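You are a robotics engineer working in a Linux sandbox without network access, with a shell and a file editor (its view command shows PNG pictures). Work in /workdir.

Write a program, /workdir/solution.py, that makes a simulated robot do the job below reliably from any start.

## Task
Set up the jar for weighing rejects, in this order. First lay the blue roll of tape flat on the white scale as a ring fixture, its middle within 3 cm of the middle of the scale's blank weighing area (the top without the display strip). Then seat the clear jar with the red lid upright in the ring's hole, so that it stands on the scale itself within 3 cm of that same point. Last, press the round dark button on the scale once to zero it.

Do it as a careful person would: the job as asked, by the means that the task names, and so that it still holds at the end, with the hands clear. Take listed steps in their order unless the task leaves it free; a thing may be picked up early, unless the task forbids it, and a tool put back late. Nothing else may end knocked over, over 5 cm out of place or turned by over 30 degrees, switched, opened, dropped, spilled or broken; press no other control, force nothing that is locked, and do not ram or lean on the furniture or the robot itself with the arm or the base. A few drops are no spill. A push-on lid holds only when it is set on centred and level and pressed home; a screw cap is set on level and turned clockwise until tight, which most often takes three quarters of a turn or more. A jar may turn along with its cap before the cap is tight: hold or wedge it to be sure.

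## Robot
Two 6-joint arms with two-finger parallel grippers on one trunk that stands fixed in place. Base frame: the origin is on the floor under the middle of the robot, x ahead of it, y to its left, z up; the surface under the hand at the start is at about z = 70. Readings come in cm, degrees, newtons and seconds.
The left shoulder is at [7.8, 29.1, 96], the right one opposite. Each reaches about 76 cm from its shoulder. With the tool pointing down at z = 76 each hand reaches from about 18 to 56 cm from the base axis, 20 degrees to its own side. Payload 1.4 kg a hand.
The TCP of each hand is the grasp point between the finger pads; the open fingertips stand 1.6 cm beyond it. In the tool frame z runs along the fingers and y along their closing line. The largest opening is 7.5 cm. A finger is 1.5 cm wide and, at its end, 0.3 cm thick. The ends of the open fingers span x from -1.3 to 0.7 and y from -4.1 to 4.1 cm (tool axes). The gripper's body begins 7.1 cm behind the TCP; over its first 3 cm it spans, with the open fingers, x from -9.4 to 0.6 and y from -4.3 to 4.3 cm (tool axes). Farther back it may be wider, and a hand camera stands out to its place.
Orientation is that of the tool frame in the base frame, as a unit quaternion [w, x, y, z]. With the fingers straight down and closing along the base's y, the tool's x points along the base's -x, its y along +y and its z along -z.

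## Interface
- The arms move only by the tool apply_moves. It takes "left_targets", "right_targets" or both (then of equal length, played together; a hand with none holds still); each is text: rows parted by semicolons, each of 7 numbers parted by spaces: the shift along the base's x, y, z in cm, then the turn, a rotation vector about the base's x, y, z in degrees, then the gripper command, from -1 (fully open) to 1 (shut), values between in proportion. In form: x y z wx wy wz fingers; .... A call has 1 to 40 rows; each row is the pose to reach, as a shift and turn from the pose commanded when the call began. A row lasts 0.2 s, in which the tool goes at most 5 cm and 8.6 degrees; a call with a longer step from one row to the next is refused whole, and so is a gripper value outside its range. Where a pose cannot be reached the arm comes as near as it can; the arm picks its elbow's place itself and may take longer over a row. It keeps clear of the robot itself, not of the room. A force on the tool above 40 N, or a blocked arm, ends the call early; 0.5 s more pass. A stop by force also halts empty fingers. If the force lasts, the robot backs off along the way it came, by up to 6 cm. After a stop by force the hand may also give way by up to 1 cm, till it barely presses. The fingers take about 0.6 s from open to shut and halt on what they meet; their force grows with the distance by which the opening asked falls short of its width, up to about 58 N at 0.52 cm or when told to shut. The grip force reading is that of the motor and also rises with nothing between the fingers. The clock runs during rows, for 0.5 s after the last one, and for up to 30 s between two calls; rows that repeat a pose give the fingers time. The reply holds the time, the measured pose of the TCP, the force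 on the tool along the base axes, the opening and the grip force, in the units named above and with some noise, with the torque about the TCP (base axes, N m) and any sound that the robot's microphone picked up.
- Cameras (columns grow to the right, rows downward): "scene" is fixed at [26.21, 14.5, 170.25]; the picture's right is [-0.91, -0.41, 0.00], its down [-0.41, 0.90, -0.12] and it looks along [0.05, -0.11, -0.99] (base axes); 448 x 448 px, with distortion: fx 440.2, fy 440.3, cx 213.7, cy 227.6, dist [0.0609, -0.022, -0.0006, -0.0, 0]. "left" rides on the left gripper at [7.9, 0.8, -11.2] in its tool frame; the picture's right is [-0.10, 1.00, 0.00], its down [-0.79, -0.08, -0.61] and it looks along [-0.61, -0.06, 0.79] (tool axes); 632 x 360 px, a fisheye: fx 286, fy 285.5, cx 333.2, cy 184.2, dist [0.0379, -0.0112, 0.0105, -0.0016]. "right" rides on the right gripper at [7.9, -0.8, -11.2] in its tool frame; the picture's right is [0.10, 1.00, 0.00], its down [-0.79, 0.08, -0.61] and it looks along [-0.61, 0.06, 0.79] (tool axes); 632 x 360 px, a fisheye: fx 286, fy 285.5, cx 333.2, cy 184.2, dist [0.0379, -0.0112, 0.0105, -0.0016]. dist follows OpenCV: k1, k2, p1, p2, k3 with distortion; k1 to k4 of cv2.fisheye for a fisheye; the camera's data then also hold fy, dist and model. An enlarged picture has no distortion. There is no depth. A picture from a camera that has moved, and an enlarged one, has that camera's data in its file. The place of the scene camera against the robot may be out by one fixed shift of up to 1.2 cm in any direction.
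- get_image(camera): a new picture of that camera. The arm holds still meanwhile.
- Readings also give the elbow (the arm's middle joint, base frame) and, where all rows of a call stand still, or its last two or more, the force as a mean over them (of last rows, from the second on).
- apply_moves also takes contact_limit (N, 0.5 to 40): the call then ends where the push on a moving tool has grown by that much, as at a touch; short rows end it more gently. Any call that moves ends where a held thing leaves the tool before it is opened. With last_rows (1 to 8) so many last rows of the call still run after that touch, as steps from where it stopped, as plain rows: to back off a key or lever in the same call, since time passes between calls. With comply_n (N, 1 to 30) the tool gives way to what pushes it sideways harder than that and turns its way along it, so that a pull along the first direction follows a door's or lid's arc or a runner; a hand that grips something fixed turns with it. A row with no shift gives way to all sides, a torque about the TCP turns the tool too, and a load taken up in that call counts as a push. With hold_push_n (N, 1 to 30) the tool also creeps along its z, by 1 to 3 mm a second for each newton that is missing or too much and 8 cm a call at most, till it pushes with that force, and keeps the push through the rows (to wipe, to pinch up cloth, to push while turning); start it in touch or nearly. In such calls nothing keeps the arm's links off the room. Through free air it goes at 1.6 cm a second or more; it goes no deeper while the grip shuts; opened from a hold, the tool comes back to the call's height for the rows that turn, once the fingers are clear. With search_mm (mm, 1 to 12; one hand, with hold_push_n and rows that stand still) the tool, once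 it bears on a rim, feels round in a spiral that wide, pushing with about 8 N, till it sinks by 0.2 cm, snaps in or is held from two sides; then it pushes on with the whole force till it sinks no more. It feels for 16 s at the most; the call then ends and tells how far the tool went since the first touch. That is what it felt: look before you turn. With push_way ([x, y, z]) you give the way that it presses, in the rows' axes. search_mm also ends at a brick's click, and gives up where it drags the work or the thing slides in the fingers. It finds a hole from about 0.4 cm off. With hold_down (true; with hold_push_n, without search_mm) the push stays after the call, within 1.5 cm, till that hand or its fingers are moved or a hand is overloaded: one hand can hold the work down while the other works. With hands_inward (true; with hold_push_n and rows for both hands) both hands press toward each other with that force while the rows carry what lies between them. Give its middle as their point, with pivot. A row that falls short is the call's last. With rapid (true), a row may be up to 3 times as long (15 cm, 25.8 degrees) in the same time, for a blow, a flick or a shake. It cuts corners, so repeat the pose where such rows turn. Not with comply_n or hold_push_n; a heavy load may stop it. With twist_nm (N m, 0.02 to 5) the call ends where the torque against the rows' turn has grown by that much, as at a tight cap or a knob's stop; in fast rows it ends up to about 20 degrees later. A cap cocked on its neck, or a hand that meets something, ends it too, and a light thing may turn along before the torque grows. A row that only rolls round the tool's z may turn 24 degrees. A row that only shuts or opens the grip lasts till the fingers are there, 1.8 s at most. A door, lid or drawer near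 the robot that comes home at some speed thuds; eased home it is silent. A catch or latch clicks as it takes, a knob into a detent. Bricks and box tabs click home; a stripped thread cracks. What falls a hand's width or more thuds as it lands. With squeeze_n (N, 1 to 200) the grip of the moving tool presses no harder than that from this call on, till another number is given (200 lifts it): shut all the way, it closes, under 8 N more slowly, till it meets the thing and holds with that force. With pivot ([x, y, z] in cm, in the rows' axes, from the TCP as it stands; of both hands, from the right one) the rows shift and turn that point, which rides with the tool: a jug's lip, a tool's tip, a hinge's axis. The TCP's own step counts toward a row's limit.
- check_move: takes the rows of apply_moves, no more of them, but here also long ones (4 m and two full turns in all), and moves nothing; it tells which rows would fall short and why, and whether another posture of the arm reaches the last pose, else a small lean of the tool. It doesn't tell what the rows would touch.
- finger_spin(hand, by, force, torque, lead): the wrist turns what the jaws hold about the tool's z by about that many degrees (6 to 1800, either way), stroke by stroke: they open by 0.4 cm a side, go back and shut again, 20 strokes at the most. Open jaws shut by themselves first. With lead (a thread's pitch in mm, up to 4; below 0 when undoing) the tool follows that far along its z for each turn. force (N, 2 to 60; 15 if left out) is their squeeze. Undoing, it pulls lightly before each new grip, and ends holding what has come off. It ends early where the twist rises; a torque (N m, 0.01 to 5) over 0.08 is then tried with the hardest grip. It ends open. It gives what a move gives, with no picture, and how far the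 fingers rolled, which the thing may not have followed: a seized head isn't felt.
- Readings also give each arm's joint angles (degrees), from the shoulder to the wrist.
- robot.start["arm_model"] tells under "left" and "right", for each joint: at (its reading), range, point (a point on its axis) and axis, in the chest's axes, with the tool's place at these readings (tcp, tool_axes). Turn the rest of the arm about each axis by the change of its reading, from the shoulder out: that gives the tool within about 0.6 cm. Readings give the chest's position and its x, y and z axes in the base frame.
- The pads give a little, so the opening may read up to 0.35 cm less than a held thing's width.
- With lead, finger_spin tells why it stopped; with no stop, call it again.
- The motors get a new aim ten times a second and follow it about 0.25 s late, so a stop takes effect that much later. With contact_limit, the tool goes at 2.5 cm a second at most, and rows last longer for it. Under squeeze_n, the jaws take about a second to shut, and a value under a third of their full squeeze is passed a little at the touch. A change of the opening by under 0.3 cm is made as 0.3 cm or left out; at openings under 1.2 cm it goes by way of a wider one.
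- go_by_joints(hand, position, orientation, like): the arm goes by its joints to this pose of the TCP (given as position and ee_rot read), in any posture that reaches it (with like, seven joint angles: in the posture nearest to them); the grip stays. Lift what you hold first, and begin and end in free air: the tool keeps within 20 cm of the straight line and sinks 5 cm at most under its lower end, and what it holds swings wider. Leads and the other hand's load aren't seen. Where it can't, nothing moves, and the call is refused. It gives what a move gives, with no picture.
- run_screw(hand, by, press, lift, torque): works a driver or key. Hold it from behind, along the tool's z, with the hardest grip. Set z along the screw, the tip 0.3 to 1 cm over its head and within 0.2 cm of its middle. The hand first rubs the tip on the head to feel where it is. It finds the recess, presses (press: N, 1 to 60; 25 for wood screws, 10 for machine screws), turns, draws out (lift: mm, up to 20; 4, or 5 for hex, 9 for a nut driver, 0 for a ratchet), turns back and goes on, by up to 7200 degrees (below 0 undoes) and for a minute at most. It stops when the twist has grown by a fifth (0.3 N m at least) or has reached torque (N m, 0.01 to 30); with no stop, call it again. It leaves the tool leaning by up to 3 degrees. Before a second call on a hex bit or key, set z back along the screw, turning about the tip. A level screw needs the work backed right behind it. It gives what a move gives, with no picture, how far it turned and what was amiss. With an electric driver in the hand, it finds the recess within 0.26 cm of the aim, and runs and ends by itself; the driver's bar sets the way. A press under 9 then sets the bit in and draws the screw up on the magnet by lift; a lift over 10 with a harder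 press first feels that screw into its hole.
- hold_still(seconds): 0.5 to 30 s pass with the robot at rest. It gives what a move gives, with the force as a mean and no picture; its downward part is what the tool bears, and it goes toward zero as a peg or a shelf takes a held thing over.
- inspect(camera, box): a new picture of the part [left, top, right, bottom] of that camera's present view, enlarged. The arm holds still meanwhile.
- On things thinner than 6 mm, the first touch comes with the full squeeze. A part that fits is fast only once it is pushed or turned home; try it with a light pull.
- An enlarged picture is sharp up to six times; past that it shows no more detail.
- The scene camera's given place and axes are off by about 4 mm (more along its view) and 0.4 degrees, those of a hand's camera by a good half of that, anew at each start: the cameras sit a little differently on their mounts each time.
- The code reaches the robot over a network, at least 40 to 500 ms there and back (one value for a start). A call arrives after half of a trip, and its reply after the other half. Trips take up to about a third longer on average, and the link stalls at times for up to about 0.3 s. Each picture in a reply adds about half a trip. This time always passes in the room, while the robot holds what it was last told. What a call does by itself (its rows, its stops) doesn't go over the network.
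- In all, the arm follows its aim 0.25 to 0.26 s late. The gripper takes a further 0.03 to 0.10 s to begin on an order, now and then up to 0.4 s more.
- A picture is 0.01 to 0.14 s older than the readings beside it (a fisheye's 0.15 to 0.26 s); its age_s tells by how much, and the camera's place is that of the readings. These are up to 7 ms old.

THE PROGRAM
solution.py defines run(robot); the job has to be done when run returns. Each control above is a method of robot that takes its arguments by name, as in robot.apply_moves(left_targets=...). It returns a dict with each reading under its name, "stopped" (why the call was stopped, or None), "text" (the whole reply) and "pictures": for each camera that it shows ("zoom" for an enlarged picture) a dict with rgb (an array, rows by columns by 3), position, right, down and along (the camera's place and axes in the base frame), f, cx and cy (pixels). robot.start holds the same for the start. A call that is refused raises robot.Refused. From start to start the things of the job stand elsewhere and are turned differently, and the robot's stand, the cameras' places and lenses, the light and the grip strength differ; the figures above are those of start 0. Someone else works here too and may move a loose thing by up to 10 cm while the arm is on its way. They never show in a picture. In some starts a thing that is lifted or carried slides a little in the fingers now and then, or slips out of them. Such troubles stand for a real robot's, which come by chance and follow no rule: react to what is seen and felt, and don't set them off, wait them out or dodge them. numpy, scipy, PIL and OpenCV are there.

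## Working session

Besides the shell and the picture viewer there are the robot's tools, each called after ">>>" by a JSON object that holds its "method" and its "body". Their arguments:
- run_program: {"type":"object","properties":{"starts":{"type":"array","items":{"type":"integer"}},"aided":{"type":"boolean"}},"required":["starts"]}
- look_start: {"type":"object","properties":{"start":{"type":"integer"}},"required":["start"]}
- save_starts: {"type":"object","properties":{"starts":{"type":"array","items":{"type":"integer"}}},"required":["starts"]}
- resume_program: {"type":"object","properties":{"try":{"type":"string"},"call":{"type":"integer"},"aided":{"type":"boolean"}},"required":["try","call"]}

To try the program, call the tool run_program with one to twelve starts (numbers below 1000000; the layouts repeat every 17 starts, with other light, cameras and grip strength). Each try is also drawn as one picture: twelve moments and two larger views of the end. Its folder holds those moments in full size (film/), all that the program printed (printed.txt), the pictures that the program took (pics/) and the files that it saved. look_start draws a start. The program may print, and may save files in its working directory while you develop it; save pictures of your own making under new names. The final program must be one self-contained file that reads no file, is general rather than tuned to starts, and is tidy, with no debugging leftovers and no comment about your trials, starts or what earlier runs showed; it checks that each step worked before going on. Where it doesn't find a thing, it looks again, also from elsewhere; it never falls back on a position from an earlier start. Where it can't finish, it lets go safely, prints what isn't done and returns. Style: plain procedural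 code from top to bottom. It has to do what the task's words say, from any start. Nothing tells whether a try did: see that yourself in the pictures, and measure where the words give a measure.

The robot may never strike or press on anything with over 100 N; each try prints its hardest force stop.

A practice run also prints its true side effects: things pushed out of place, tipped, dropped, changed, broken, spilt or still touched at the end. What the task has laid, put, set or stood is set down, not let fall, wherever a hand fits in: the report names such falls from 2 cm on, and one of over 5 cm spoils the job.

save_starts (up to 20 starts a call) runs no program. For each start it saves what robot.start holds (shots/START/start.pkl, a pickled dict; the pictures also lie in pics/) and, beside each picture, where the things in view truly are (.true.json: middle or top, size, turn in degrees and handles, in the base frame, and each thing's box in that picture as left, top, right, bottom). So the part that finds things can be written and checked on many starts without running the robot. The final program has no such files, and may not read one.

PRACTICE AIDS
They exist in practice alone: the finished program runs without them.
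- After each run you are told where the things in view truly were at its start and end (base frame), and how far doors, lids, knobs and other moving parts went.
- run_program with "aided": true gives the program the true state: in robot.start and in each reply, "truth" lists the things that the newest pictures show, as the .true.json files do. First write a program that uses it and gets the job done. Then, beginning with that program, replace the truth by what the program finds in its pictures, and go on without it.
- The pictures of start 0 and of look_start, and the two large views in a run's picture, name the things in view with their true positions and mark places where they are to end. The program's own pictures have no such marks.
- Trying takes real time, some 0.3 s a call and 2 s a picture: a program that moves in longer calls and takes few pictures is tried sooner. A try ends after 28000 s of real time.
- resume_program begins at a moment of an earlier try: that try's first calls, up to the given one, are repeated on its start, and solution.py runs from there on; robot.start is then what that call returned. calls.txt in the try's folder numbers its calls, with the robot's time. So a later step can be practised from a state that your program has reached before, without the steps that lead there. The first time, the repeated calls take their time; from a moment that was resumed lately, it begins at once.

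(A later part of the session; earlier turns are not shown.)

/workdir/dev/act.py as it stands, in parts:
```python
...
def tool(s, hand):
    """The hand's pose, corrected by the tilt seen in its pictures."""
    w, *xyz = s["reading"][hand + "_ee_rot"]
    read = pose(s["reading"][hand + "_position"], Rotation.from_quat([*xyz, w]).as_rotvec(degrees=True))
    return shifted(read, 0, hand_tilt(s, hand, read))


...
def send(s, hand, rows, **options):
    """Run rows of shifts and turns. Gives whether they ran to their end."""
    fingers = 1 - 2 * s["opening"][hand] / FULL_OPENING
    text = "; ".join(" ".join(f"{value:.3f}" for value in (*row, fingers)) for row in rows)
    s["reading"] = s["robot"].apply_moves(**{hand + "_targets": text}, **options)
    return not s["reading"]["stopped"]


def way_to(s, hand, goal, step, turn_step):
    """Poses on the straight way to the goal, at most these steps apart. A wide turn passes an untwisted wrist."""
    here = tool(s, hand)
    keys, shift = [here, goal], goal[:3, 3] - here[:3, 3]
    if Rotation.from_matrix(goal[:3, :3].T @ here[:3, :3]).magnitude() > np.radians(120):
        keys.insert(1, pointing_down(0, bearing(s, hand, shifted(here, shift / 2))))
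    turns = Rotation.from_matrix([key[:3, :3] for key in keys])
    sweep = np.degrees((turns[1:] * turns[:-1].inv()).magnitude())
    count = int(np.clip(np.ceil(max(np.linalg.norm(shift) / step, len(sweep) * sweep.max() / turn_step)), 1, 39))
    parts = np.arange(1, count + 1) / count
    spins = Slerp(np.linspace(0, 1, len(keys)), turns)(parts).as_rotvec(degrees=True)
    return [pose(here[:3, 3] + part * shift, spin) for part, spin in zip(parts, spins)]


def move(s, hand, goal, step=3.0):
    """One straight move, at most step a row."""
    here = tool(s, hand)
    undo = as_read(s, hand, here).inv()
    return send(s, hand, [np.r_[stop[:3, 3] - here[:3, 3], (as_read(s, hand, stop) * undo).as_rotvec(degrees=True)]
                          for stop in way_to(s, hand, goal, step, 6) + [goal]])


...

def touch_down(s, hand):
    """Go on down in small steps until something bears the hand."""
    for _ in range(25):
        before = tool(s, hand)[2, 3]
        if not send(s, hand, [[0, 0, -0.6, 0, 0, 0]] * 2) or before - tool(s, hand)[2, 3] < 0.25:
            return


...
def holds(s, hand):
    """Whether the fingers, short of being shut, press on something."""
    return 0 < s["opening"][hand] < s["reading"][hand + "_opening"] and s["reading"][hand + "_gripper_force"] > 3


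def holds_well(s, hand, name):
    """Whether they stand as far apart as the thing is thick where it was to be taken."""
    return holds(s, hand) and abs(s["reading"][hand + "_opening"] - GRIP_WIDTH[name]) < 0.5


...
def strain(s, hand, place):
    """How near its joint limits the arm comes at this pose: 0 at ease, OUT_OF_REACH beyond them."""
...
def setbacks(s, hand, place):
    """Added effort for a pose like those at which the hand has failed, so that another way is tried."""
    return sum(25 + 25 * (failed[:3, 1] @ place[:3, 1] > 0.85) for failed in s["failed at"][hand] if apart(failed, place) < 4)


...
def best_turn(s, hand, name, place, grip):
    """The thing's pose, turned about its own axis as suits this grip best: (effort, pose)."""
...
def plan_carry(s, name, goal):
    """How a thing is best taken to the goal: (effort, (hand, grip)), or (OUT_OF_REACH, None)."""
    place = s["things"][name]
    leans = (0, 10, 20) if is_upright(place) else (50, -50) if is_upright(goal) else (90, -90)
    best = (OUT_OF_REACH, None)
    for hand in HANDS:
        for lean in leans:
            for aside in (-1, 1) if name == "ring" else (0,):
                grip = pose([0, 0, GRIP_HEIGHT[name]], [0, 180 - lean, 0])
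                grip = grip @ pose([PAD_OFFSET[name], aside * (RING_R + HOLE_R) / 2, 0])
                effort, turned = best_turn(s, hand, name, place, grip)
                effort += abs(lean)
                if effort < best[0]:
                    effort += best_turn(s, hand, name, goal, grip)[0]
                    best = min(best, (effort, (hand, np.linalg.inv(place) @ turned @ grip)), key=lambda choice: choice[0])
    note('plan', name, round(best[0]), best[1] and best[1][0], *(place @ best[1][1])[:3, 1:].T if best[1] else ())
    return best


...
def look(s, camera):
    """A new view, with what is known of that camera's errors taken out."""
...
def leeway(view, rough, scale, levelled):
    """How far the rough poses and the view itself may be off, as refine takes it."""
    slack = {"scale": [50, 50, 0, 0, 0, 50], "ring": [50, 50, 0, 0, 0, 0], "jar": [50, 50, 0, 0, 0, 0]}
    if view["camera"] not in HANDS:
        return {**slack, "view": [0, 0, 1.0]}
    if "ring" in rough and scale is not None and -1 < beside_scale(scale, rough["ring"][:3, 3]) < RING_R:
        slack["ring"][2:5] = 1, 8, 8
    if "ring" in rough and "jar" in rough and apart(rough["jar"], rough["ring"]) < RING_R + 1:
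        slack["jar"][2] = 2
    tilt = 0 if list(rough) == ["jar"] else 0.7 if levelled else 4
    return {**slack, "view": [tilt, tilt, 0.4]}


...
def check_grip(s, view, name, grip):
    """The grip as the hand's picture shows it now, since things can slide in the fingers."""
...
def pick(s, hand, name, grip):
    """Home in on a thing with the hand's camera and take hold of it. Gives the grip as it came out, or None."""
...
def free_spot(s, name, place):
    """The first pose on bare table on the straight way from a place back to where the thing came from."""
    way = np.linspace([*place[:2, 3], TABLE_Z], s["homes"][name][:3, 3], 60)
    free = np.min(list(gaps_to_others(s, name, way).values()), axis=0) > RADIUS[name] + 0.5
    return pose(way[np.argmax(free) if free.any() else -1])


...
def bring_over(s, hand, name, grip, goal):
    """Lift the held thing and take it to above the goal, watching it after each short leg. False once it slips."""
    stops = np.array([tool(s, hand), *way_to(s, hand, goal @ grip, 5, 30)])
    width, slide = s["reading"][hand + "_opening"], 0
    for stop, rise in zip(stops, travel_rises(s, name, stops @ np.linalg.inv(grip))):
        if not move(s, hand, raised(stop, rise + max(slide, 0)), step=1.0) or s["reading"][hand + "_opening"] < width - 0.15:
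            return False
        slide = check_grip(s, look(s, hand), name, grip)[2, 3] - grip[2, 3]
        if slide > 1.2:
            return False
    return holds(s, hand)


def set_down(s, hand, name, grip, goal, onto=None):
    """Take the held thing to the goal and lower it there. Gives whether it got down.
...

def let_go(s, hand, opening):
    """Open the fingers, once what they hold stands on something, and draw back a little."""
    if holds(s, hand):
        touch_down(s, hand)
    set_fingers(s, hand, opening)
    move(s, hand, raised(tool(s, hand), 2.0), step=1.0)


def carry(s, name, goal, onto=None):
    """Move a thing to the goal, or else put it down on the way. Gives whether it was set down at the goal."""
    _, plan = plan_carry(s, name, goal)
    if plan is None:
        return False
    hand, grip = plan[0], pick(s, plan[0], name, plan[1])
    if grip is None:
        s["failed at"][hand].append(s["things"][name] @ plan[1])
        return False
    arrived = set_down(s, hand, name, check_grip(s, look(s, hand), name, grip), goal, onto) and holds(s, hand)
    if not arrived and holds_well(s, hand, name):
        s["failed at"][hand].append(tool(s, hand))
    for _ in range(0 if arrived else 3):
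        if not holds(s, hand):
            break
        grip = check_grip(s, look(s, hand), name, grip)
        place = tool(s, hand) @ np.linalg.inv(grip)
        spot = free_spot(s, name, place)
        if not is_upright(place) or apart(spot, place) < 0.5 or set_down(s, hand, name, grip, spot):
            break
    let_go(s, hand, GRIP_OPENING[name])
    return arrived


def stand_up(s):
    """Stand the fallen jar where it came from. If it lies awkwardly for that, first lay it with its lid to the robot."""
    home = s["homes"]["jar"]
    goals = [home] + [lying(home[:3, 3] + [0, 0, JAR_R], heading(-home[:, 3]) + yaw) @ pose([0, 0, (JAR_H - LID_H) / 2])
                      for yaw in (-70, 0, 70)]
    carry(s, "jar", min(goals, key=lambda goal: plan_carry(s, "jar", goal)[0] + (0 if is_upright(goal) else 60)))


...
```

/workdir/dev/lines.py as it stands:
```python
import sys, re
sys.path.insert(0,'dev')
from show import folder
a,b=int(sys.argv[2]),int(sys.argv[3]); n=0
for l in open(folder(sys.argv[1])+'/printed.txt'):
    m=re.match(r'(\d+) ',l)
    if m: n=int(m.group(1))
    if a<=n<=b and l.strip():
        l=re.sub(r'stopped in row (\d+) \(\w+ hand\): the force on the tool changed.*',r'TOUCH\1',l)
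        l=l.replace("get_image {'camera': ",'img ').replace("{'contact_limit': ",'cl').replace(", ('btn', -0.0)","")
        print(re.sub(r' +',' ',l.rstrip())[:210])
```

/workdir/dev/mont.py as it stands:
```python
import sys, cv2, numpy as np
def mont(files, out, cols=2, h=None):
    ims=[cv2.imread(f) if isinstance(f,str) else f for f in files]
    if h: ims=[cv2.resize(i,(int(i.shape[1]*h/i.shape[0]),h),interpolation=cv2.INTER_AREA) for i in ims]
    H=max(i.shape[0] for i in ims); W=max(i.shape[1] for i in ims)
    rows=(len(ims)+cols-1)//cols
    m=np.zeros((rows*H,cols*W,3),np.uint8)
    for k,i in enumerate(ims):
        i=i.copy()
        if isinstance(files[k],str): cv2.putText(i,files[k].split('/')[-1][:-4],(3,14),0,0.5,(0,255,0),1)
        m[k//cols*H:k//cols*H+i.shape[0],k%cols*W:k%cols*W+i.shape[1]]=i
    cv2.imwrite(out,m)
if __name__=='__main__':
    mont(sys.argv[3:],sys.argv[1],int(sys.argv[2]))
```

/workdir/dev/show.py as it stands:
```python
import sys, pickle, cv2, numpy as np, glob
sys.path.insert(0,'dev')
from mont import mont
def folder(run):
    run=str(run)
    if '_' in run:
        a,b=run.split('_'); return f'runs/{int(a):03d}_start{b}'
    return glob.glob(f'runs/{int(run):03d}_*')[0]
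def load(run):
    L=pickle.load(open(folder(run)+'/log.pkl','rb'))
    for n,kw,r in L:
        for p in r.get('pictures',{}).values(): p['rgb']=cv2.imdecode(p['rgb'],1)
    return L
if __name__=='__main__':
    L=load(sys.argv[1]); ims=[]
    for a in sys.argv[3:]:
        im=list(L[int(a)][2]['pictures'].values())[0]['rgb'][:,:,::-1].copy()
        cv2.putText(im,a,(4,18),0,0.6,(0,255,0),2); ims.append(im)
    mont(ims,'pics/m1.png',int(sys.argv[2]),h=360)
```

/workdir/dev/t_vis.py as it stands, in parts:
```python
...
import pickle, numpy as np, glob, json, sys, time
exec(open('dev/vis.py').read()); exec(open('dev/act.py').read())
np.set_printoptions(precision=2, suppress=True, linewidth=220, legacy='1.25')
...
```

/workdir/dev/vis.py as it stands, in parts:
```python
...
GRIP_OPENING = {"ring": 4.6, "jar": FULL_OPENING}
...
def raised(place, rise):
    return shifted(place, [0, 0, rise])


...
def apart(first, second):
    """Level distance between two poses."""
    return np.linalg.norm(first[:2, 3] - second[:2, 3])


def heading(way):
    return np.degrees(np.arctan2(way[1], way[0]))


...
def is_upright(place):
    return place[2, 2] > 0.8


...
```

```bash
cd /workdir && python dev/lines.py 20_5 66 92 | grep -v -e '\* lying' | sed -e "s/('tape'[^)]*), //" -e "s/'scale.*'ring'/'ring'/" | cut -c1-150 | head -34; python dev/show.py 20_5 3 78 79 84; python - <<'E'
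import sys; sys.path.insert(0,'/workdir/dev')
from show import load
L=load('20_16')
for i in (102,106,108,110,112,116,120,127,128): print(i,L[i][2]['right_joint angles'],L[i][2]['text'][:0], [l for l in L[i][2]['text'].split('\n') if 'short' in l or 'reach' in l][:1])
print(L[0][2]['arm_model']['right']['range'])
E
```

```text
66 t69.6 l 7 by [ 3.2 -3.89 0.85 -0.58 -0.78 4.99 -0.52] -> [33.25 21.29 77.94] F [-0.9, 0.4, 0.9] op 6.28 14.7
67 img 'left'} [(' jar', [33.7, 21.7, 77.4], 1)]
 * held jar 5.286928086501543
68 t71.5 l 6 by [ 2.23 -3.78 0.4 -0.11 1.61 5.12 -0.52] -> [35.55 17.56 78.43] F [-2.6, 2.0, 0.2] op 6.28 15.2
69 img 'left'} [(' jar', [36.1, 18.1, 77.9], 0)]
 * held jar 5.286928086501543
70 t73.5 l 6 by [ 2.55 -3.8 1.52 -0.24 0.58 4.85 -0.52] -> [38.01 13.76 80.03] F [-2.2, 2.5, 0.1] op 6.28 14.7
71 img 'left'} [(' jar', [38.6, 14.4, 79.4], 1)]
 * held jar 5.2369280865015435
72 t76.2 l 6 by [ 2.71 -3.75 1.57 -0.39 0.09 5.04 -0.52] -> [40.91 9.99 81.62] F [0.7, 0.2, -0.6] op 5.73 0.0 stopped in row 6 (left hand): the held t
73 img 'left'} [(' jar', [41.5, 10.8, 76.2], 0)]
 * left [1.4 2.91 0. ] {'ring': (([46.57, 1.5 , 71.92]), 0, 0.58)}
74 t77.9 l 4 by [ 5.3 1.41 -3.31 -0.37 -0.3 10. -0.52] -> [46.24 11.3 78.71] F [-5.7, 2.9, 0.5] op 5.73 0.0
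75 t79.5 l 4 by [ 0. 0. 0. 0. 0. 0. -0.84] -> [46.32 11.29 78.73] F [-2.8, 1.7, 0.0] op 6.93 0.1
76 t81.0 l 4 by [ 0. 0. 0. 0. 0. 0. -1.] -> [46.33 11.3 78.72] F [-3.1, 0.6, 1.5] op 7.5 0.2
77 t82.2 l 3 by [ 0. 0. 2. 0. 0. 0. -1.] -> [45.67 11.48 79.31] F [-0.7, 0.8, -1.9] op 7.5 0.1
MISPLACED jar [0, 10, 1.5]
78 t83.8 l 5 by [ 0. 0. 6.69 0. 0. 0. -1. ] -> [45.93 11.42 86.16] F [-4.3, 1.1, -2.8] op 7.5 0.0
79 t86.0 l 8 by [-14.93 20.58 8.84 1.3 -2.91 -14.89 -1. ] -> [31.4 32.04 95.61] F [3.1, -0.2, 0.9] op 7.5 0.0
80 img 'scene'} [(' jar', [40.9, 25.0, 74.7], 180)]
 * scene {'ring': (([46.28, 2.62, 71.64]), 0, 0.88)}
81 img 'left'} [(' jar', [40.9, 25.0, 74.7], 180)]
 * left [1.16 2.63 0. ] {'ring': (([46.86, 1.97, 71.41]), 0, 0.94)}
82 img 'right'} [(' jar', [40.9, 25.0, 74.7], 180)]
 * weak [('jar', ([36.4, 8. , 71.8]), 0.09)]
 * right [0.49 2.76 0. ] {'ring': (([47.59, 1.71, 71.62]), 0, 1.0)}
83 t88.7 l 5 by [-7.4 13.96 2.39 2.38 1.28 -0.39 -1. ] -> [23.82 45.83 98.04] F [-1.7, -2.8, -1.5] op 7.5 0.0
84 t90.3 r 5 by [ -6.66 -13.69 3.53 -0.48 0.66 -0.25 -1. ] -> [ 23.86 -46. 97.84] F [-0.8, 2.6, -3.0] op 7.48 0.1
85 img 'scene'} [(' jar', [40.9, 25.0, 74.7], 180)]
 * scene {'ring': (([46.29, 2.61, 71.63]), 0, 0.95)}
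86 img 'left'} [(' jar', [40.9, 25.0, 74.7], 180)]
 * left [0.68 2.52 0. ] {'ring': (([46.82, 2.41, 71.46]), 0, 0.72)}
87 img 'right'} [(' jar', [40.9, 25.0, 74.7], 180)]
 * weak [('jar', ([34.9, 4.7, 71.8]), 0.15)]
102 [38.9, 55.0, 0.0, 64.2, 62.6, 90.8, 56.3]  []
106 [45.3, 65.2, 0.0, 37.6, 76.7, 90.1, 31.3]  []
108 [48.2, 75.3, 0.0, 17.3, 86.8, 89.2, 18.9]  []
110 [48.5, 75.5, 0.0, 18.8, 86.0, 89.2, 17.7]  ['right hand out of reach, approached as far as the arm can: row 1 (row 1: joint 4 at its end (1 is at the shoulder); short by 0.6 cm and 4.0 degrees)']
112 [48.8, 75.5, 0.0, 17.2, 86.8, 89.3, 16.3]  ['right hand out of reach, approached as far as the arm can: row 1 (row 1: joint 4 at its end (1 is at the shoulder); short by 0.5 cm and 4.0 degrees)']
116 [49.7, 76.2, 0.0, 18.4, 86.5, 89.7, 14.4]  ['right hand out of reach, approached as far as the arm can: row 1 (row 1: joint 4 at its end (1 is at the shoulder); short by 0.4 cm and 4.0 degrees)']
120 [50.6, 76.1, 0.0, 16.6, 86.8, 90.2, 11.9]  ['right hand out of reach, approached as far as the arm can: row 3 (row 3: joint 4 at its end (1 is at the shoulder); short by 0.5 cm and 1.0 degrees)']
127 [52.5, 75.6, 0.0, 24.2, 81.1, 90.1, 8.8]  []
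128 [52.5, 75.7, 0.0, 23.9, 80.7, 90.1, 8.7]  []
[[-148.0, 173.0], [-88.0, 118.0], [0.0, 0.0], [2.0, 175.0], [-88.0, 88.0], [2.0, 178.0], [-118.0, 118.0]]Traceback (most recent call last):
  File "/workdir/dev/show.py", line 17, in <module>
    im=list(L[int(a)][2]['pictures'].values())[0]['rgb'][:,:,::-1].copy()
       ~~~~~~~~~~~~~~~~~~~~~~~~~~~~~~~~~~~~~~~^^^
IndexError: list index out of range
```

```bash
cd /workdir && cat dev/t_mask.py | head -20; python dev/t_mask.py 20_5:80 20_5:81 20_5:86 20_5:91 20_3:83 20_3:89
```

```text
import sys; sys.path.insert(0,'dev'); sys.path.insert(0,'.')
from show import load
from mont import mont
import solution as S, numpy as np, cv2
ims=[]
for run,i in [a.split(':') for a in sys.argv[1:]]:
    L=load(run); r=L[int(i)][2]; p=list(r['pictures'].values())[0]; v=S.make_view(p)
    c=[t for t in r['truth'] if t['name']=='reject jar'][0]
    print(run,i,c)
    px=S.project(v,np.array(c['centre'],float))[0]
    d=np.linalg.norm(np.array(c['centre'])-v['pose'][:3,3]); h=9*v['f']/d
    M=np.array([[180/h,0,180-px[0]*180/h],[0,180/h,180-px[1]*180/h]])
    im=cv2.warpAffine(p['rgb'][:,:,::-1].copy(),M,(360,360),flags=cv2.INTER_CUBIC); m=cv2.warpAffine(v['red'],M,(360,360))>0.5
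    cs,_=cv2.findContours(m.astype(np.uint8),cv2.RETR_LIST,cv2.CHAIN_APPROX_NONE); cv2.drawContours(im,cs,-1,(0,255,0),1)
    cv2.putText(im,f'{run}:{i}',(4,18),0,0.6,(0,255,255),2); ims.append(im)
mont(ims,'pics/m1.png',4,h=360)
20_5 80 {'name': 'reject jar', 'centre': [40.9, 25.0, 74.7], 'size': [6.4, 6.4, 8.8], 'yaw': -59.0, 'tilt': 180, 'foot_top_z': [70.3, 79.1]}
20_5 81 {'name': 'reject jar', 'centre': [40.9, 25.0, 74.7], 'size': [6.4, 6.4, 8.8], 'yaw': -59.0, 'tilt': 180, 'foot_top_z': [70.3, 79.1]}
20_5 86 {'name': 'reject jar', 'centre': [40.9, 25.0, 74.7], 'size': [6.4, 6.4, 8.8], 'yaw': -59.0, 'tilt': 180, 'foot_top_z': [70.3, 79.1]}
20_5 91 {'name': 'reject jar', 'centre': [40.9, 25.0, 74.7], 'size': [6.4, 6.4, 8.8], 'yaw': -59.0, 'tilt': 180, 'foot_top_z': [70.3, 79.1]}
20_3 83 {'name': 'reject jar', 'centre': [47.6, 7.7, 76.7], 'size': [6.4, 6.4, 8.8], 'yaw': 128.0, 'tilt': 20, 'foot_top_z': [71.3, 82.1]}
20_3 89 {'name': 'reject jar', 'centre': [47.6, 7.7, 76.7], 'size': [6.4, 6.4, 8.8], 'yaw': 128.0, 'tilt': 20, 'foot_top_z': [71.3, 82.1]}
```

View /workdir/pics/m1.png

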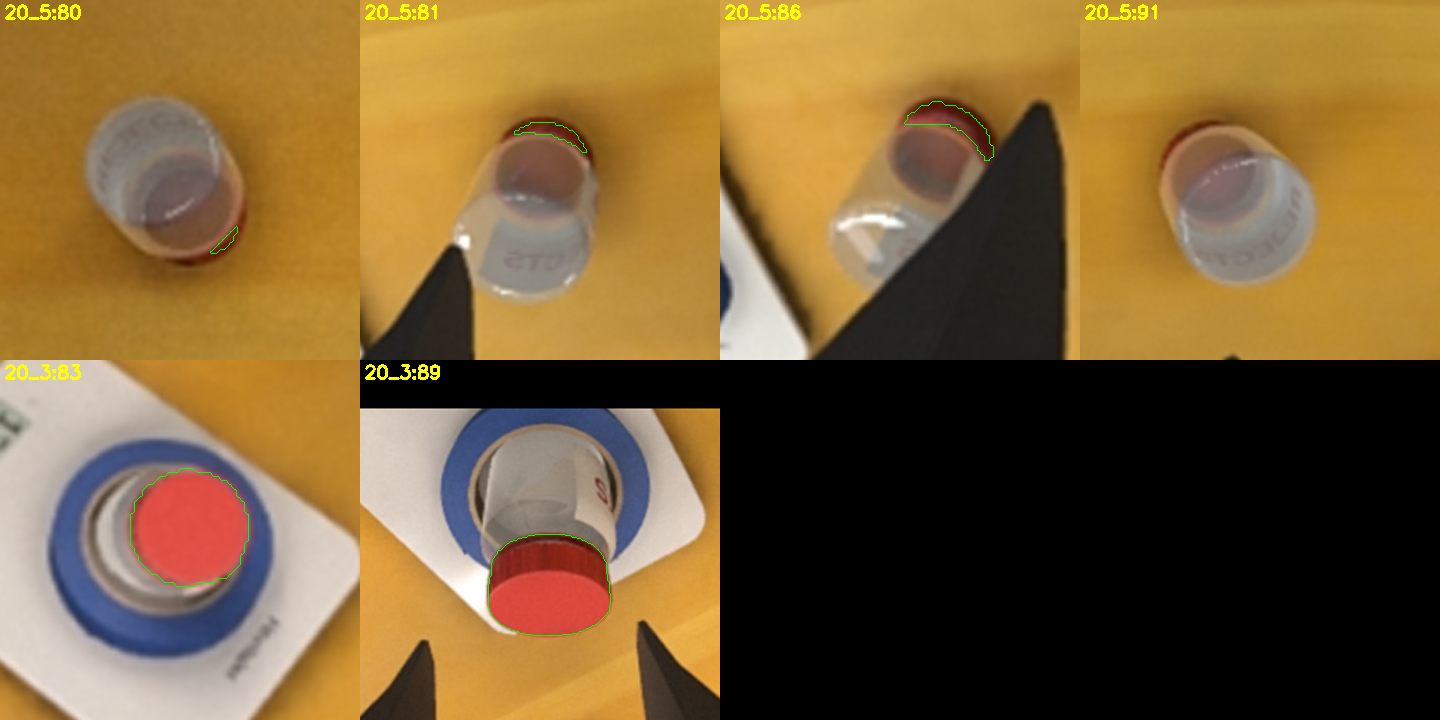

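```bash
cd /workdir && python - <<'E'
v=open('dev/vis.py').read()
v=v.replace('''def heading(way):''','''def askew(first, second):
    """Angle between the orientations of two poses."""
    return np.degrees(Rotation.from_matrix(first[:3, :3].T @ second[:3, :3]).magnitude())


def heading(way):''')
open('dev/vis.py','w').write(v)
t=open('dev/act.py').read()
def rep(a,b):
    global t
    assert t.count(a)==1,(a,t.count(a))
    t=t.replace(a,b)
rep('''def way_to(s, hand, goal, step, turn_step):
    """Poses on the straight way to the goal, at most these steps apart. A wide turn passes an untwisted wrist."""
    here = tool(s, hand)
    keys, shift = [here, goal], goal[:3, 3] - here[:3, 3]
    if Rotation.from_matrix(goal[:3, :3].T @ here[:3, :3]).magnitude() > np.radians(120):
''','''def way_to(s, hand, here, goal, step, turn_step):
    """Poses on the straight way to the goal, at most these steps apart. A wide turn passes an untwisted wrist."""
    keys, shift = [here, goal], goal[:3, 3] - here[:3, 3]
    if askew(here, goal) > 120:
''')
rep('way_to(s, hand, goal, step, 6) + [goal]','way_to(s, hand, here, goal, step, 6) + [goal]')
rep('''def touch_down(s, hand):
    """Go on down in small steps until something bears the hand."""
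    for _ in range(25):
        before = tool(s, hand)[2, 3]
        if not send(s, hand, [[0, 0, -0.6, 0, 0, 0]] * 2) or before - tool(s, hand)[2, 3] < 0.25:
            return
''','''def touch_down(s, hand, stalls):
    """Go on down in small steps until something bears the hand, so that this many steps in a row stall."""
    heights = [tool(s, hand)[2, 3]]
    while len(heights) < 30 and send(s, hand, [[0, 0, -0.6, 0, 0, 0]] * 2):
        heights.append(tool(s, hand)[2, 3])
        if len(heights) > stalls and heights[-1 - stalls] - heights[-1] < 0.25:
            return
''')
rep('''    return sum(25 + 25 * (failed[:3, 1] @ place[:3, 1] > 0.85) for failed in s["failed at"][hand] if apart(failed, place) < 4)''',
'''    return sum(25 + 25 * (askew(failed, place) < 30) for failed in s["failed at"][hand] if apart(failed, place) < 4)''')
rep('''                effort += abs(lean)
                if effort < best[0]:
                    effort += best_turn(s, hand, name, goal, grip)[0]
                    best = min(best, (effort, (hand, np.linalg.inv(place) @ turned @ grip)), key=lambda choice: choice[0])
''','''                if effort + abs(lean) < best[0]:
                    end_effort, end = best_turn(s, hand, name, goal, grip)
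                    way = way_to(s, hand, turned @ grip, end @ grip, 15, 30)
                    effort += abs(lean) + end_effort + 0.2 * max(strain(s, hand, raised(stop, 7)) for stop in way)
                    best = min(best, (effort, (hand, np.linalg.inv(place) @ turned @ grip)), key=lambda choice: choice[0])
''')
rep('''        slack["jar"][2] = 2
''','''        slack["jar"][2:5] = 2, 15, 15
''')
rep('''    """Lift the held thing and take it to above the goal, watching it after each short leg. False once it slips."""
    stops = np.array([tool(s, hand), *way_to(s, hand, goal @ grip, 5, 30)])
''','''    """Lift the held thing and take it to above the goal in short legs. False once it slips or the arm falls short."""
    stops = np.array([tool(s, hand), *way_to(s, hand, tool(s, hand), goal @ grip, 5, 30)])
''')
rep('''        if slide > 1.2:
''','''        if slide > 1.2 or apart(tool(s, hand), stop) > 3.5 or askew(tool(s, hand), stop) > 12:
''')
rep('''def let_go(s, hand, opening):
    """Open the fingers, once what they hold stands on something, and draw back a little."""
    if holds(s, hand):
        touch_down(s, hand)
''','''def let_go(s, hand, opening, lowered=False):
    """Open the fingers, once what they hold stands on something, and draw back a little."""
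    if holds(s, hand):
        touch_down(s, hand, stalls=1 if lowered else 3)
''')
a=t.index('def carry(s'); b=t.index('def stand_up')
t=t[:a]+'''def put_aside(s, hand, name, grip):
    """Lower the held thing at the nearest free spot, or where it lay if it is not upright. Gives whether it got down."""
    for _ in range(3):
        if not holds(s, hand):
            break
        grip = check_grip(s, look(s, hand), name, grip)
        place = tool(s, hand) @ np.linalg.inv(grip)
        spot = free_spot(s, name, place) if is_upright(place) else s["things"][name]
        if apart(spot, place) < 0.5:
            break
        if set_down(s, hand, name, grip, spot):
            return True
    return False


def carry(s, name, goal, onto=None):
    """Move a thing to the goal, or else put it down on the way. Gives whether it was set down at the goal."""
    _, plan = plan_carry(s, name, goal)
    if plan is None:
        return False
    hand, at_grip = plan[0], s["things"][name] @ plan[1]
    grip = pick(s, hand, name, plan[1])
    if grip is None:
        s["failed at"][hand].append(at_grip)
        return False
    arrived = set_down(s, hand, name, check_grip(s, look(s, hand), name, grip), goal, onto) and holds(s, hand)
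    if not arrived and holds_well(s, hand, name):
        s["failed at"][hand] += [at_grip, tool(s, hand)]
    let_go(s, hand, GRIP_OPENING[name], lowered=arrived or put_aside(s, hand, name, grip))
    return arrived


'''+t[b:]
open('dev/act.py','w').write(t)
E
cat dev/vis.py dev/act.py dev/wrap.py > solution.py; python dev/t_lie.py 20_3 83 104 | grep -v -e scene  | sed -e "s/'scale.*'jar'/'jar'/" | cut -c1-150 | head -40; cat dev/t_plan.py
```

```text
84 left [('reject jar', [47.6, 7.7, 76.7], 20), ('jar lid', [48.7, 6.8, 80.5], 20)]
   * left [ 0.47 -4.18  0.  ] {'jar': (([47.41,  7.64, 71.93]), 13, 0.75)}
85 right [('reject jar', [47.6, 7.7, 76.7], 20), ('jar lid', [48.7, 6.8, 80.5], 20)]
   * right [ 0.74 -5.41  0.  ] {'jar': (([43.44, 11.14, 72.19]), 21, 0.95)}
87 left [('reject jar', [47.6, 7.7, 76.7], 20), ('jar lid', [48.7, 6.8, 80.5], 20)]
   * left [ 0.68 -3.8   0.  ] {'jar': (([47.14,  8.9 , 71.98]), 15, 1.0)}
89 left [('reject jar', [47.6, 7.7, 76.7], 20), ('jar lid', [48.7, 6.8, 80.5], 20)]
   * weak [('scale', ([46. ,  7.5, 70. ]), 0.2)]
   * left [ 0.84 -3.65  0.  ] {'ring': (([47.42,  8.63, 71.6 ]), 0, 0.37), 'jar': (([47.17,  8.98, 72.12]), 15, 1.0)}
92 left [('reject jar', [47.6, 7.7, 76.7], 20), ('jar lid', [48.7, 6.8, 80.5], 20)]
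   * left [ 0.62 -3.85  0.  ] {'jar': (([47.48,  7.43, 71.59]), 22, 0.68)}
93 right [('reject jar', [47.6, 7.7, 76.7], 20), ('jar lid', [48.7, 6.8, 80.5], 20)]
   * right [ 0.56 -5.46  0.  ] {'jar': (([43.55, 11.12, 72.04]), 21, 0.9)}
95 left [('reject jar', [47.6, 7.7, 76.7], 20), ('jar lid', [48.7, 6.8, 80.5], 20)]
   * weak [('scale', ([47. ,  7.5, 70. ]), 0.15)]
   * left [ 0.27 -3.47  0.  ] {'ring': (([47.2 ,  8.63, 71.49]), 0, 0.55), 'jar': (([47.06,  9.25, 72.07]), 17, 1.0)}
97 left [('reject jar', [47.6, 7.7, 76.7], 20), ('jar lid', [48.7, 6.8, 80.5], 20)]
   * weak [('scale', ([48. ,  7.5, 70. ]), 0.12)]
   * left [ 0.17 -3.36  0.  ] {'ring': (([47.44,  8.78, 71.56]), 0, 0.5), 'jar': (([47.23,  9.43, 72.18]), 17, 1.0)}
100 left [('reject jar', [47.6, 7.7, 76.7], 20), ('jar lid', [48.7, 6.8, 80.5], 20)]
   * left [ 0.5  -3.77  0.  ] {'jar': (([48.  ,  6.96, 71.16]), 21, 0.72)}
101 right [('reject jar', [47.6, 7.7, 76.7], 20), ('jar lid', [48.7, 6.8, 80.5], 20)]
   * right [ 0.59 -5.5   0.  ] {'jar': (([43.89, 11.38, 71.84]), 20, 1.0)}
103 left [('reject jar', [47.6, 7.7, 76.7], 20), ('jar lid', [48.7, 6.8, 80.5], 20)]
   * left [ 0.88 -3.86  0.  ] {'jar': (([46.88,  8.67, 71.99]), 16, 1.0)}
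import sys; sys.path.insert(0,'dev'); sys.path.insert(0,'.')
import solution as S, numpy as np, pickle
from multiprocessing import Pool
S.note=lambda *a:None
st=pickle.load(open('shots/0/start.pkl','rb'))
def job(a):
    x,y=a; out=[]
    scale=S.pose([40,2,70]); ring=S.pose([41.8,2,71.8])
    s={"reading":st,"arms":st['arm_model'],"tilt":{h:np.zeros(3) for h in S.HANDS},"things":{"scale":scale,"ring":ring}}
    for yaw in range(0,360,30):
        d=np.array([np.cos(np.radians(yaw)),np.sin(np.radians(yaw)),0])
        s['things']['jar']=S.lying(np.array([x,y,73.2])+3.8*d,yaw)
        home=S.pose([35,30,70]); s['homes']={'jar':home}; got=[]
        S.carry=lambda s,n,g: got.append(g)
        S.stand_up(s); g=got[0]
        out.append('%s%3d'%('U' if S.is_upright(g) else 'L',S.plan_carry(s,'jar',g)[0]))
    return f'{x},{y}: '+' '.join(out)
print('\n'.join(Pool(8).map(job,[(22,20),(22,40),(32,16),(32,30),(32,45),(44,18),(44,30),(52,20),(50,42),(22,2),(30,-20),(55,2)])))
```

```bash
cd /workdir && (cat dev/vis.py dev/act.py dev/wrap.py dev/scen.py; grep -h '^SCENARIOS' runs/019_start0/solution.py) > solution.py && python -c "import solution"
```

```text
(no output)
```

>>> {"method": "run_program", "body": {"starts": [3,16,4,6,7,8], "aided": true}}

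```text
start 3: the program ran to its end; ended at 199 s after 169 calls; force stops 0; side effects: pick jar tipped; picture: runs/021_start3/film.png
truly, at the start (base frame, cm): masking tape middle [47.1, -19.7, 71.2], turned -45.0 degrees; kitchen scale pan top [46.8, 7.0, 71.8], turned -90.0 degrees; reject jar middle [44.1, 29.4, 74.4], turned 178.0 degrees; kitchen scale tare button middle [36.4, 1.5, 71.9], slid to -0.0 (shut 0.0, open 0.2); jar lid middle [44.1, 29.4, 78.4], turned 178.0 degrees; kitchen scale middle [45.0, 7.0, 70.9], turned -90.0 degrees; white parts tray middle [65.5, -45.0, 71.5], turned 93.0 degrees; rubber stamp middle [63.0, 27.0, 73.4], turned -95.0 degrees; desk lamp middle [67.5, 36.6, 92.8], turned 20.0 degrees
truly, at the end (base frame, cm): masking tape middle [46.9, 7.6, 73.0], turned -17.0 degrees; kitchen scale pan top [46.8, 7.0, 71.8], turned -90.0 degrees; reject jar middle [47.7, 6.5, 76.5], turned 91.0 degrees; kitchen scale tare button middle [36.4, 1.5, 71.9], slid to -0.0 (shut 0.0, open 0.2); kitchen scale middle [45.0, 7.0, 70.9], turned -90.0 degrees; jar lid middle [49.7, 3.5, 78.5], turned 91.0 degrees; desk lamp middle [67.5, 36.6, 92.8], turned 20.0 degrees; rubber stamp middle [63.0, 27.0, 73.4], turned -95.0 degrees; green parts tray middle [66.5, -26.0, 71.7], turned 84.0 degrees; white parts tray middle [65.5, -45.0, 71.5], turned 93.0 degrees
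truly, parts that move: kitchen scale tare button slides from 0 (shut) to 2 (open) mm: -0 at the start, -0 to -0 on the way, -0 at the end; cord lock button slides from 0 (shut) to 3 (open) mm: -0 at the start, -0 to -0 on the way, -0 at the end; desk lamp switch slides from 0 (shut) to 2 (open) mm: -0 at the start, -0 to -0 on the way, -0 at the end

start 16: the program ran to its end; ended at 301 s after 176 calls; force stops 0; side effects: pick jar tipped; picture: runs/021_start16/film.png
truly, at the start (base frame, cm): masking tape middle [32.2, -29.0, 71.2], turned -48.0 degrees; kitchen scale pan top [41.8, 2.0, 71.8], turned -90.0 degrees; reject jar middle [31.8, 18.5, 74.4], turned -78.0 degrees; kitchen scale tare button middle [31.4, -3.5, 71.9], slid to -0.0 (shut 0.0, open 0.2); jar lid middle [31.8, 18.5, 78.4], turned -78.0 degrees; kitchen scale middle [40.0, 2.0, 70.9], turned -90.0 degrees; rubber stamp middle [58.0, 22.0, 73.4], turned -95.0 degrees; green parts tray middle [61.5, -31.0, 71.7], turned 84.0 degrees; desk lamp middle [62.5, 31.6, 92.8], turned 20.0 degrees; cord lock button middle [70.1, -16.2, 70.8], slid to -0.0 (shut 0.0, open 0.3); finished cord lock middle [70.8, -19.9, 70.8], turned -167.0 degrees; finished cord lock middle [70.7, -16.0, 70.8], turned 109.0 degrees; finished cord lock middle [70.9, -12.2, 70.8], turned -132.0 degrees
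truly, at the end (base frame, cm): masking tape middle [42.8, 1.4, 73.0], turned -7.0 degrees; kitchen scale pan top [41.8, 2.0, 71.8], turned -90.0 degrees; reject jar middle [41.9, 1.3, 76.4], turned -74.0 degrees; kitchen scale tare button middle [31.4, -3.5, 71.9], slid to -0.0 (shut 0.0, open 0.2); desk lamp middle [62.5, 31.6, 92.8], turned 20.0 degrees; rubber stamp middle [58.0, 22.0, 73.4], turned -95.0 degrees; jar lid middle [38.0, 0.8, 77.2], turned -74.0 degrees; green parts tray middle [61.5, -31.0, 71.7], turned 84.0 degrees; kitchen scale middle [40.0, 2.0, 70.9], turned -90.0 degrees; desk lamp switch middle [64.4, 39.9, 72.2], slid to -0.0 (shut 0.0, open 0.2); white parts tray middle [60.5, -50.0, 71.5], turned 93.0 degrees
truly, parts that move: kitchen scale tare button slides from 0 (shut) to 2 (open) mm: -0 at the start, -0 to -0 on the way, -0 at the end; cord lock button slides from 0 (shut) to 3 (open) mm: -0 at the start, -0 to -0 on the way, -0 at the end; desk lamp switch slides from 0 (shut) to 2 (open) mm: -0 at the start, -0 to -0 on the way, -0 at the end

start 4: the program ran to its end; ended at 194 s after 166 calls; force stops 0; side effects: none; picture: runs/021_start4/film.png
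truly, at the start (base frame, cm): masking tape middle [35.0, -25.9, 71.2], turned 148.0 degrees; kitchen scale pan top [46.8, 2.0, 71.8], turned -90.0 degrees; reject jar middle [33.3, 26.7, 74.4], turned -70.0 degrees; kitchen scale tare button middle [36.4, -3.5, 71.9], slid to -0.0 (shut 0.0, open 0.2); jar lid middle [33.3, 26.7, 78.4], turned -70.0 degrees; kitchen scale middle [45.0, 2.0, 70.9], turned -90.0 degrees; rubber stamp middle [63.0, 22.0, 73.4], turned -95.0 degrees; desk lamp middle [67.5, 31.6, 92.8], turned 20.0 degrees
truly, at the end (base frame, cm): masking tape middle [46.8, 2.2, 73.0], turned 134.0 degrees; kitchen scale pan top [46.8, 2.0, 71.8], turned -90.0 degrees; reject jar middle [46.2, 2.4, 76.2], turned -103.0 degrees; kitchen scale tare button middle [36.4, -3.5, 71.9], slid to -0.0 (shut 0.0, open 0.2); jar lid middle [46.2, 2.4, 80.2], turned -103.0 degrees; desk lamp middle [67.5, 31.6, 92.8], turned 20.0 degrees; rubber stamp middle [63.0, 22.0, 73.4], turned -95.0 degrees; kitchen scale middle [45.0, 2.0, 70.9], turned -90.0 degrees; green parts tray middle [66.5, -31.0, 71.7], turned 84.0 degrees
truly, parts that move: kitchen scale tare button slides from 0 (shut) to 2 (open) mm: -0 at the start, -0 to 2 on the way, -0 at the end; desk lamp switch slides from 0 (shut) to 2 (open) mm: -0 at the start, -0 to -0 on the way, -0 at the end; cord lock button slides from 0 (shut) to 3 (open) mm: -0 at the start, -0 to -0 on the way, -0 at the end

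start 6: the program ran to its end; ended at 217 s after 168 calls; force stops 0; side effects: pick jar tipped; picture: runs/021_start6/film.png
truly, at the start (base frame, cm): masking tape middle [36.8, -25.7, 71.2], turned -102.0 degrees; kitchen scale pan top [41.8, 2.0, 71.8], turned -90.0 degrees; reject jar middle [34.8, 17.0, 74.4], turned 143.0 degrees; kitchen scale tare button middle [31.4, -3.5, 71.9], slid to -0.0 (shut 0.0, open 0.2); jar lid middle [34.8, 17.0, 78.4], turned 143.0 degrees; kitchen scale middle [40.0, 2.0, 70.9], turned -90.0 degrees; rubber stamp middle [58.0, 22.0, 73.4], turned -95.0 degrees; desk lamp middle [62.5, 31.6, 92.8], turned 20.0 degrees; green parts tray middle [61.5, -31.0, 71.7], turned 84.0 degrees
truly, at the end (base frame, cm): masking tape middle [41.9, 1.4, 73.0], turned -90.0 degrees; kitchen scale pan top [41.8, 2.0, 71.8], turned -90.0 degrees; reject jar middle [42.4, 0.0, 76.5], turned 78.0 degrees; kitchen scale tare button middle [31.4, -3.5, 71.9], slid to -0.0 (shut 0.0, open 0.2); desk lamp middle [62.5, 31.6, 92.8], turned 20.0 degrees; jar lid middle [43.6, -3.2, 78.4], turned 78.0 degrees; rubber stamp middle [58.0, 22.0, 73.4], turned -95.0 degrees; green parts tray middle [61.5, -31.0, 71.7], turned 84.0 degrees; kitchen scale middle [40.0, 2.0, 70.9], turned -90.0 degrees; desk lamp switch middle [64.4, 39.9, 72.2], slid to -0.0 (shut 0.0, open 0.2); white parts tray middle [60.5, -50.0, 71.5], turned 93.0 degrees
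truly, parts that move: kitchen scale tare button slides from 0 (shut) to 2 (open) mm: -0 at the start, -0 to -0 on the way, -0 at the end; desk lamp switch slides from 0 (shut) to 2 (open) mm: -0 at the start, -0 to -0 on the way, -0 at the end; cord lock button slides from 0 (shut) to 3 (open) mm: -0 at the start, -0 to -0 on the way, -0 at the end

start 7: the program ran to its end; ended at 514 s after 431 calls; force stops 0; side effects: pick jar tipped; picture: runs/021_start7/film.png
truly, at the start (base frame, cm): masking tape middle [32.3, -19.2, 71.2], turned -111.0 degrees; kitchen scale pan top [41.8, 2.0, 71.8], turned -90.0 degrees; reject jar middle [39.7, 16.5, 74.4], turned 105.0 degrees; kitchen scale tare button middle [31.4, -3.5, 71.9], slid to -0.0 (shut 0.0, open 0.2); jar lid middle [39.7, 16.5, 78.4], turned 105.0 degrees; kitchen scale middle [40.0, 2.0, 70.9], turned -90.0 degrees; rubber stamp middle [58.0, 22.0, 73.4], turned -95.0 degrees; desk lamp middle [62.5, 31.6, 92.8], turned 20.0 degrees; green parts tray middle [61.5, -31.0, 71.7], turned 84.0 degrees
truly, at the end (base frame, cm): masking tape middle [41.6, 2.2, 73.0], turned -95.0 degrees; kitchen scale pan top [41.8, 2.0, 71.8], turned -90.0 degrees; reject jar middle [39.5, 17.0, 73.1], turned 0.0 degrees; kitchen scale tare button middle [31.4, -3.5, 71.9], slid to -0.0 (shut 0.0, open 0.2); jar lid middle [39.3, 13.0, 73.0], turned 0.0 degrees; desk lamp middle [62.3, 31.7, 92.8], turned 19.0 degrees; rubber stamp middle [58.0, 22.0, 73.4], turned -95.0 degrees; green parts tray middle [61.5, -31.0, 71.7], turned 84.0 degrees; kitchen scale middle [40.0, 2.0, 70.9], turned -90.0 degrees; desk lamp switch middle [64.5, 40.0, 72.2], slid to -0.0 (shut 0.0, open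 0.2); white parts tray middle [60.5, -50.0, 71.5], turned 93.0 degrees
truly, parts that move: kitchen scale tare button slides from 0 (shut) to 2 (open) mm: -0 at the start, -0 to -0 on the way, -0 at the end; desk lamp switch slides from 0 (shut) to 2 (open) mm: -0 at the start, -0 to -0 on the way, -0 at the end; cord lock button slides from 0 (shut) to 3 (open) mm: -0 at the start, -0 to -0 on the way, -0 at the end

start 8: the program ran to its end; ended at 169 s after 164 calls; force stops 0; side effects: none; picture: runs/021_start8/film.png
truly, at the start (base frame, cm): masking tape middle [35.4, -17.0, 71.2], turned -87.0 degrees; kitchen scale pan top [41.8, 7.0, 71.8], turned -90.0 degrees; reject jar middle [36.7, 26.2, 74.4], turned -6.0 degrees; kitchen scale tare button middle [31.4, 1.5, 71.9], slid to -0.0 (shut 0.0, open 0.2); jar lid middle [36.7, 26.2, 78.4], turned -6.0 degrees; desk lamp middle [62.5, 36.6, 92.8], turned 20.0 degrees; rubber stamp middle [58.0, 27.0, 73.4], turned -95.0 degrees; kitchen scale middle [40.0, 7.0, 70.9], turned -90.0 degrees; desk lamp switch middle [64.4, 45.0, 72.2], slid to -0.0 (shut 0.0, open 0.2); index card middle [74.0, 28.0, 70.0], turned -88.0 degrees; green parts tray middle [61.5, -26.0, 71.7], turned 84.0 degrees; ink pad middle [74.4, 45.0, 70.8], turned 0.0 degrees
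truly, at the end (base frame, cm): masking tape middle [41.4, 7.0, 73.0], turned -29.0 degrees; kitchen scale pan top [41.8, 7.0, 71.8], turned -90.0 degrees; reject jar middle [41.6, 6.9, 76.2], turned -12.0 degrees; kitchen scale tare button middle [31.4, 1.5, 71.9], slid to -0.0 (shut 0.0, open 0.2); jar lid middle [41.6, 6.9, 80.2], turned -12.0 degrees; desk lamp middle [62.5, 36.6, 92.8], turned 20.0 degrees; kitchen scale middle [40.0, 7.0, 70.9], turned -90.0 degrees; rubber stamp middle [58.0, 27.0, 73.4], turned -95.0 degrees; green parts tray middle [61.5, -26.0, 71.7], turned 84.0 degrees; white parts tray middle [60.5, -45.0, 71.5], turned 93.0 degrees; desk lamp switch middle [64.4, 45.0, 72.2], slid to -0.0 (shut 0.0, open 0.2)
truly, parts that move: kitchen scale tare button slides from 0 (shut) to 2 (open) mm: -0 at the start, -0 to 2 on the way, -0 at the end; desk lamp switch slides from 0 (shut) to 2 (open) mm: -0 at the start, -0 to -0 on the way, -0 at the end; cord lock button slides from 0 (shut) to 3 (open) mm: -0 at the start, -0 to -0 on the way, -0 at the end
```

```bash
cd /workdir; python dev/summ.py 21 | sed -e 's/MOVED/MV/g' | cut -c1-600
```

```text
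021_start3 170 calls 198s 0.6@73.0 1.0@76.5 d1.4 MISPLACED jar [0, 1.5, 3.5]Stopped, as too many moves have failed. Not done: seating the jar in the ring, zeroing the scale. 8 MV tape [-3.   4.5  0. ] tilt 0 | 47 let tape [ 0.   0.  -0.8] tilt 0 | 81 let  jar [ 0.5 -0.7 -1.6] tilt 24 | 82 MV  jar [ 0.2 -1.5 -1.8] tilt 61
021_start4 167 calls 191s 0.2@73.0 0.7@76.2 d0.6 MISPLACED jar [0, 5.5, 3.5]Done. 19 STOP the held thing left the tool;  | 19 let tape [-0.6  0.  -0.1] tilt 0 | 102 let  jar [ 0.2 -0.1 -0.9] tilt 0 | 127 held  jar tilt 4 | 154 click
021_start6 169 calls 216s 0.6@73.0 2.1@76.5 d1.5 MISPLACED jar [0, 1.5, 3.5]Stopped, as too many moves have failed. Not done: seating the jar in the ring, zeroing the scale. 71 let  jar [ 0.9 -2.9 -2.7] tilt 67
021_start7 432 calls 513s 0.3@73.0 15.2@73.1 d14.9 MISPLACED jar [0, 5.5, 3.5]Stopped, as too many moves have failed. Not done: seating the jar in the ring, zeroing the scale. 56 STOP the held thing left the tool;  | 56 let  jar [-0.1 -3.1 -3.4] tilt 5 | 58 MV  jar [-1.5 24.7 -3.9] tilt 62 | 59 MV  jar [ 8.3  4.8 -1.5] tilt 90 | 60 MV  jar [-0.6 -0.5  0. ] tilt 90 | 81 held  jar tilt 90 | 118 held  jar tilt 91 | 146 held  jar tilt 91 | 174 held  jar tilt 91 | 203 held  jar tilt 91 | 232 held  jar tilt 91 | 264 held  jar tilt 91 | 294 held  jar tilt 91 | 325 held  jar tilt 91 | 353 held  jar ti
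021_start8 165 calls 167s 0.4@73.0 0.2@76.2 d0.2 MISPLACED jar [0, 5.5, 3.5]Done. 62 let  jar [-0.2  0.4 -0.3] tilt 5 | 63 MV  jar [-0.4  0.6 -0.1] tilt 15 | 65 MV  jar [ 0.8 10.4 -4.6] tilt 105 | 66 MV  jar [ 1.6 -1.2 -0.7] tilt 90 | 81 held  jar tilt 90 | 98 let  jar [-0.1  0.  -0.6] tilt 0 | 152 click
021_start16 177 calls 298s 1.2@73.0 0.7@76.4 d0.9 MISPLACED jar [1.8, 0, 3.5]Stopped, as too many moves have failed. Not done: seating the jar in the ring, zeroing the scale. 34 held tape tilt 5 | 40 let tape [-0.1  0.  -0.9] tilt 0 | 69 let  jar [-2.8  0.  -2.9] tilt 80 | 153 MV tape [ 0.2 -0.5  0. ] tilt 0 | 153 held  jar tilt 80 | 163 MV tape [ 0.4 -0.3  0. ] tilt 0 | 165 MV  jar [-0.2  0.5  0. ] tilt 79 | 165 MV tape [-0.2  0.5  0. ] tilt 0
```

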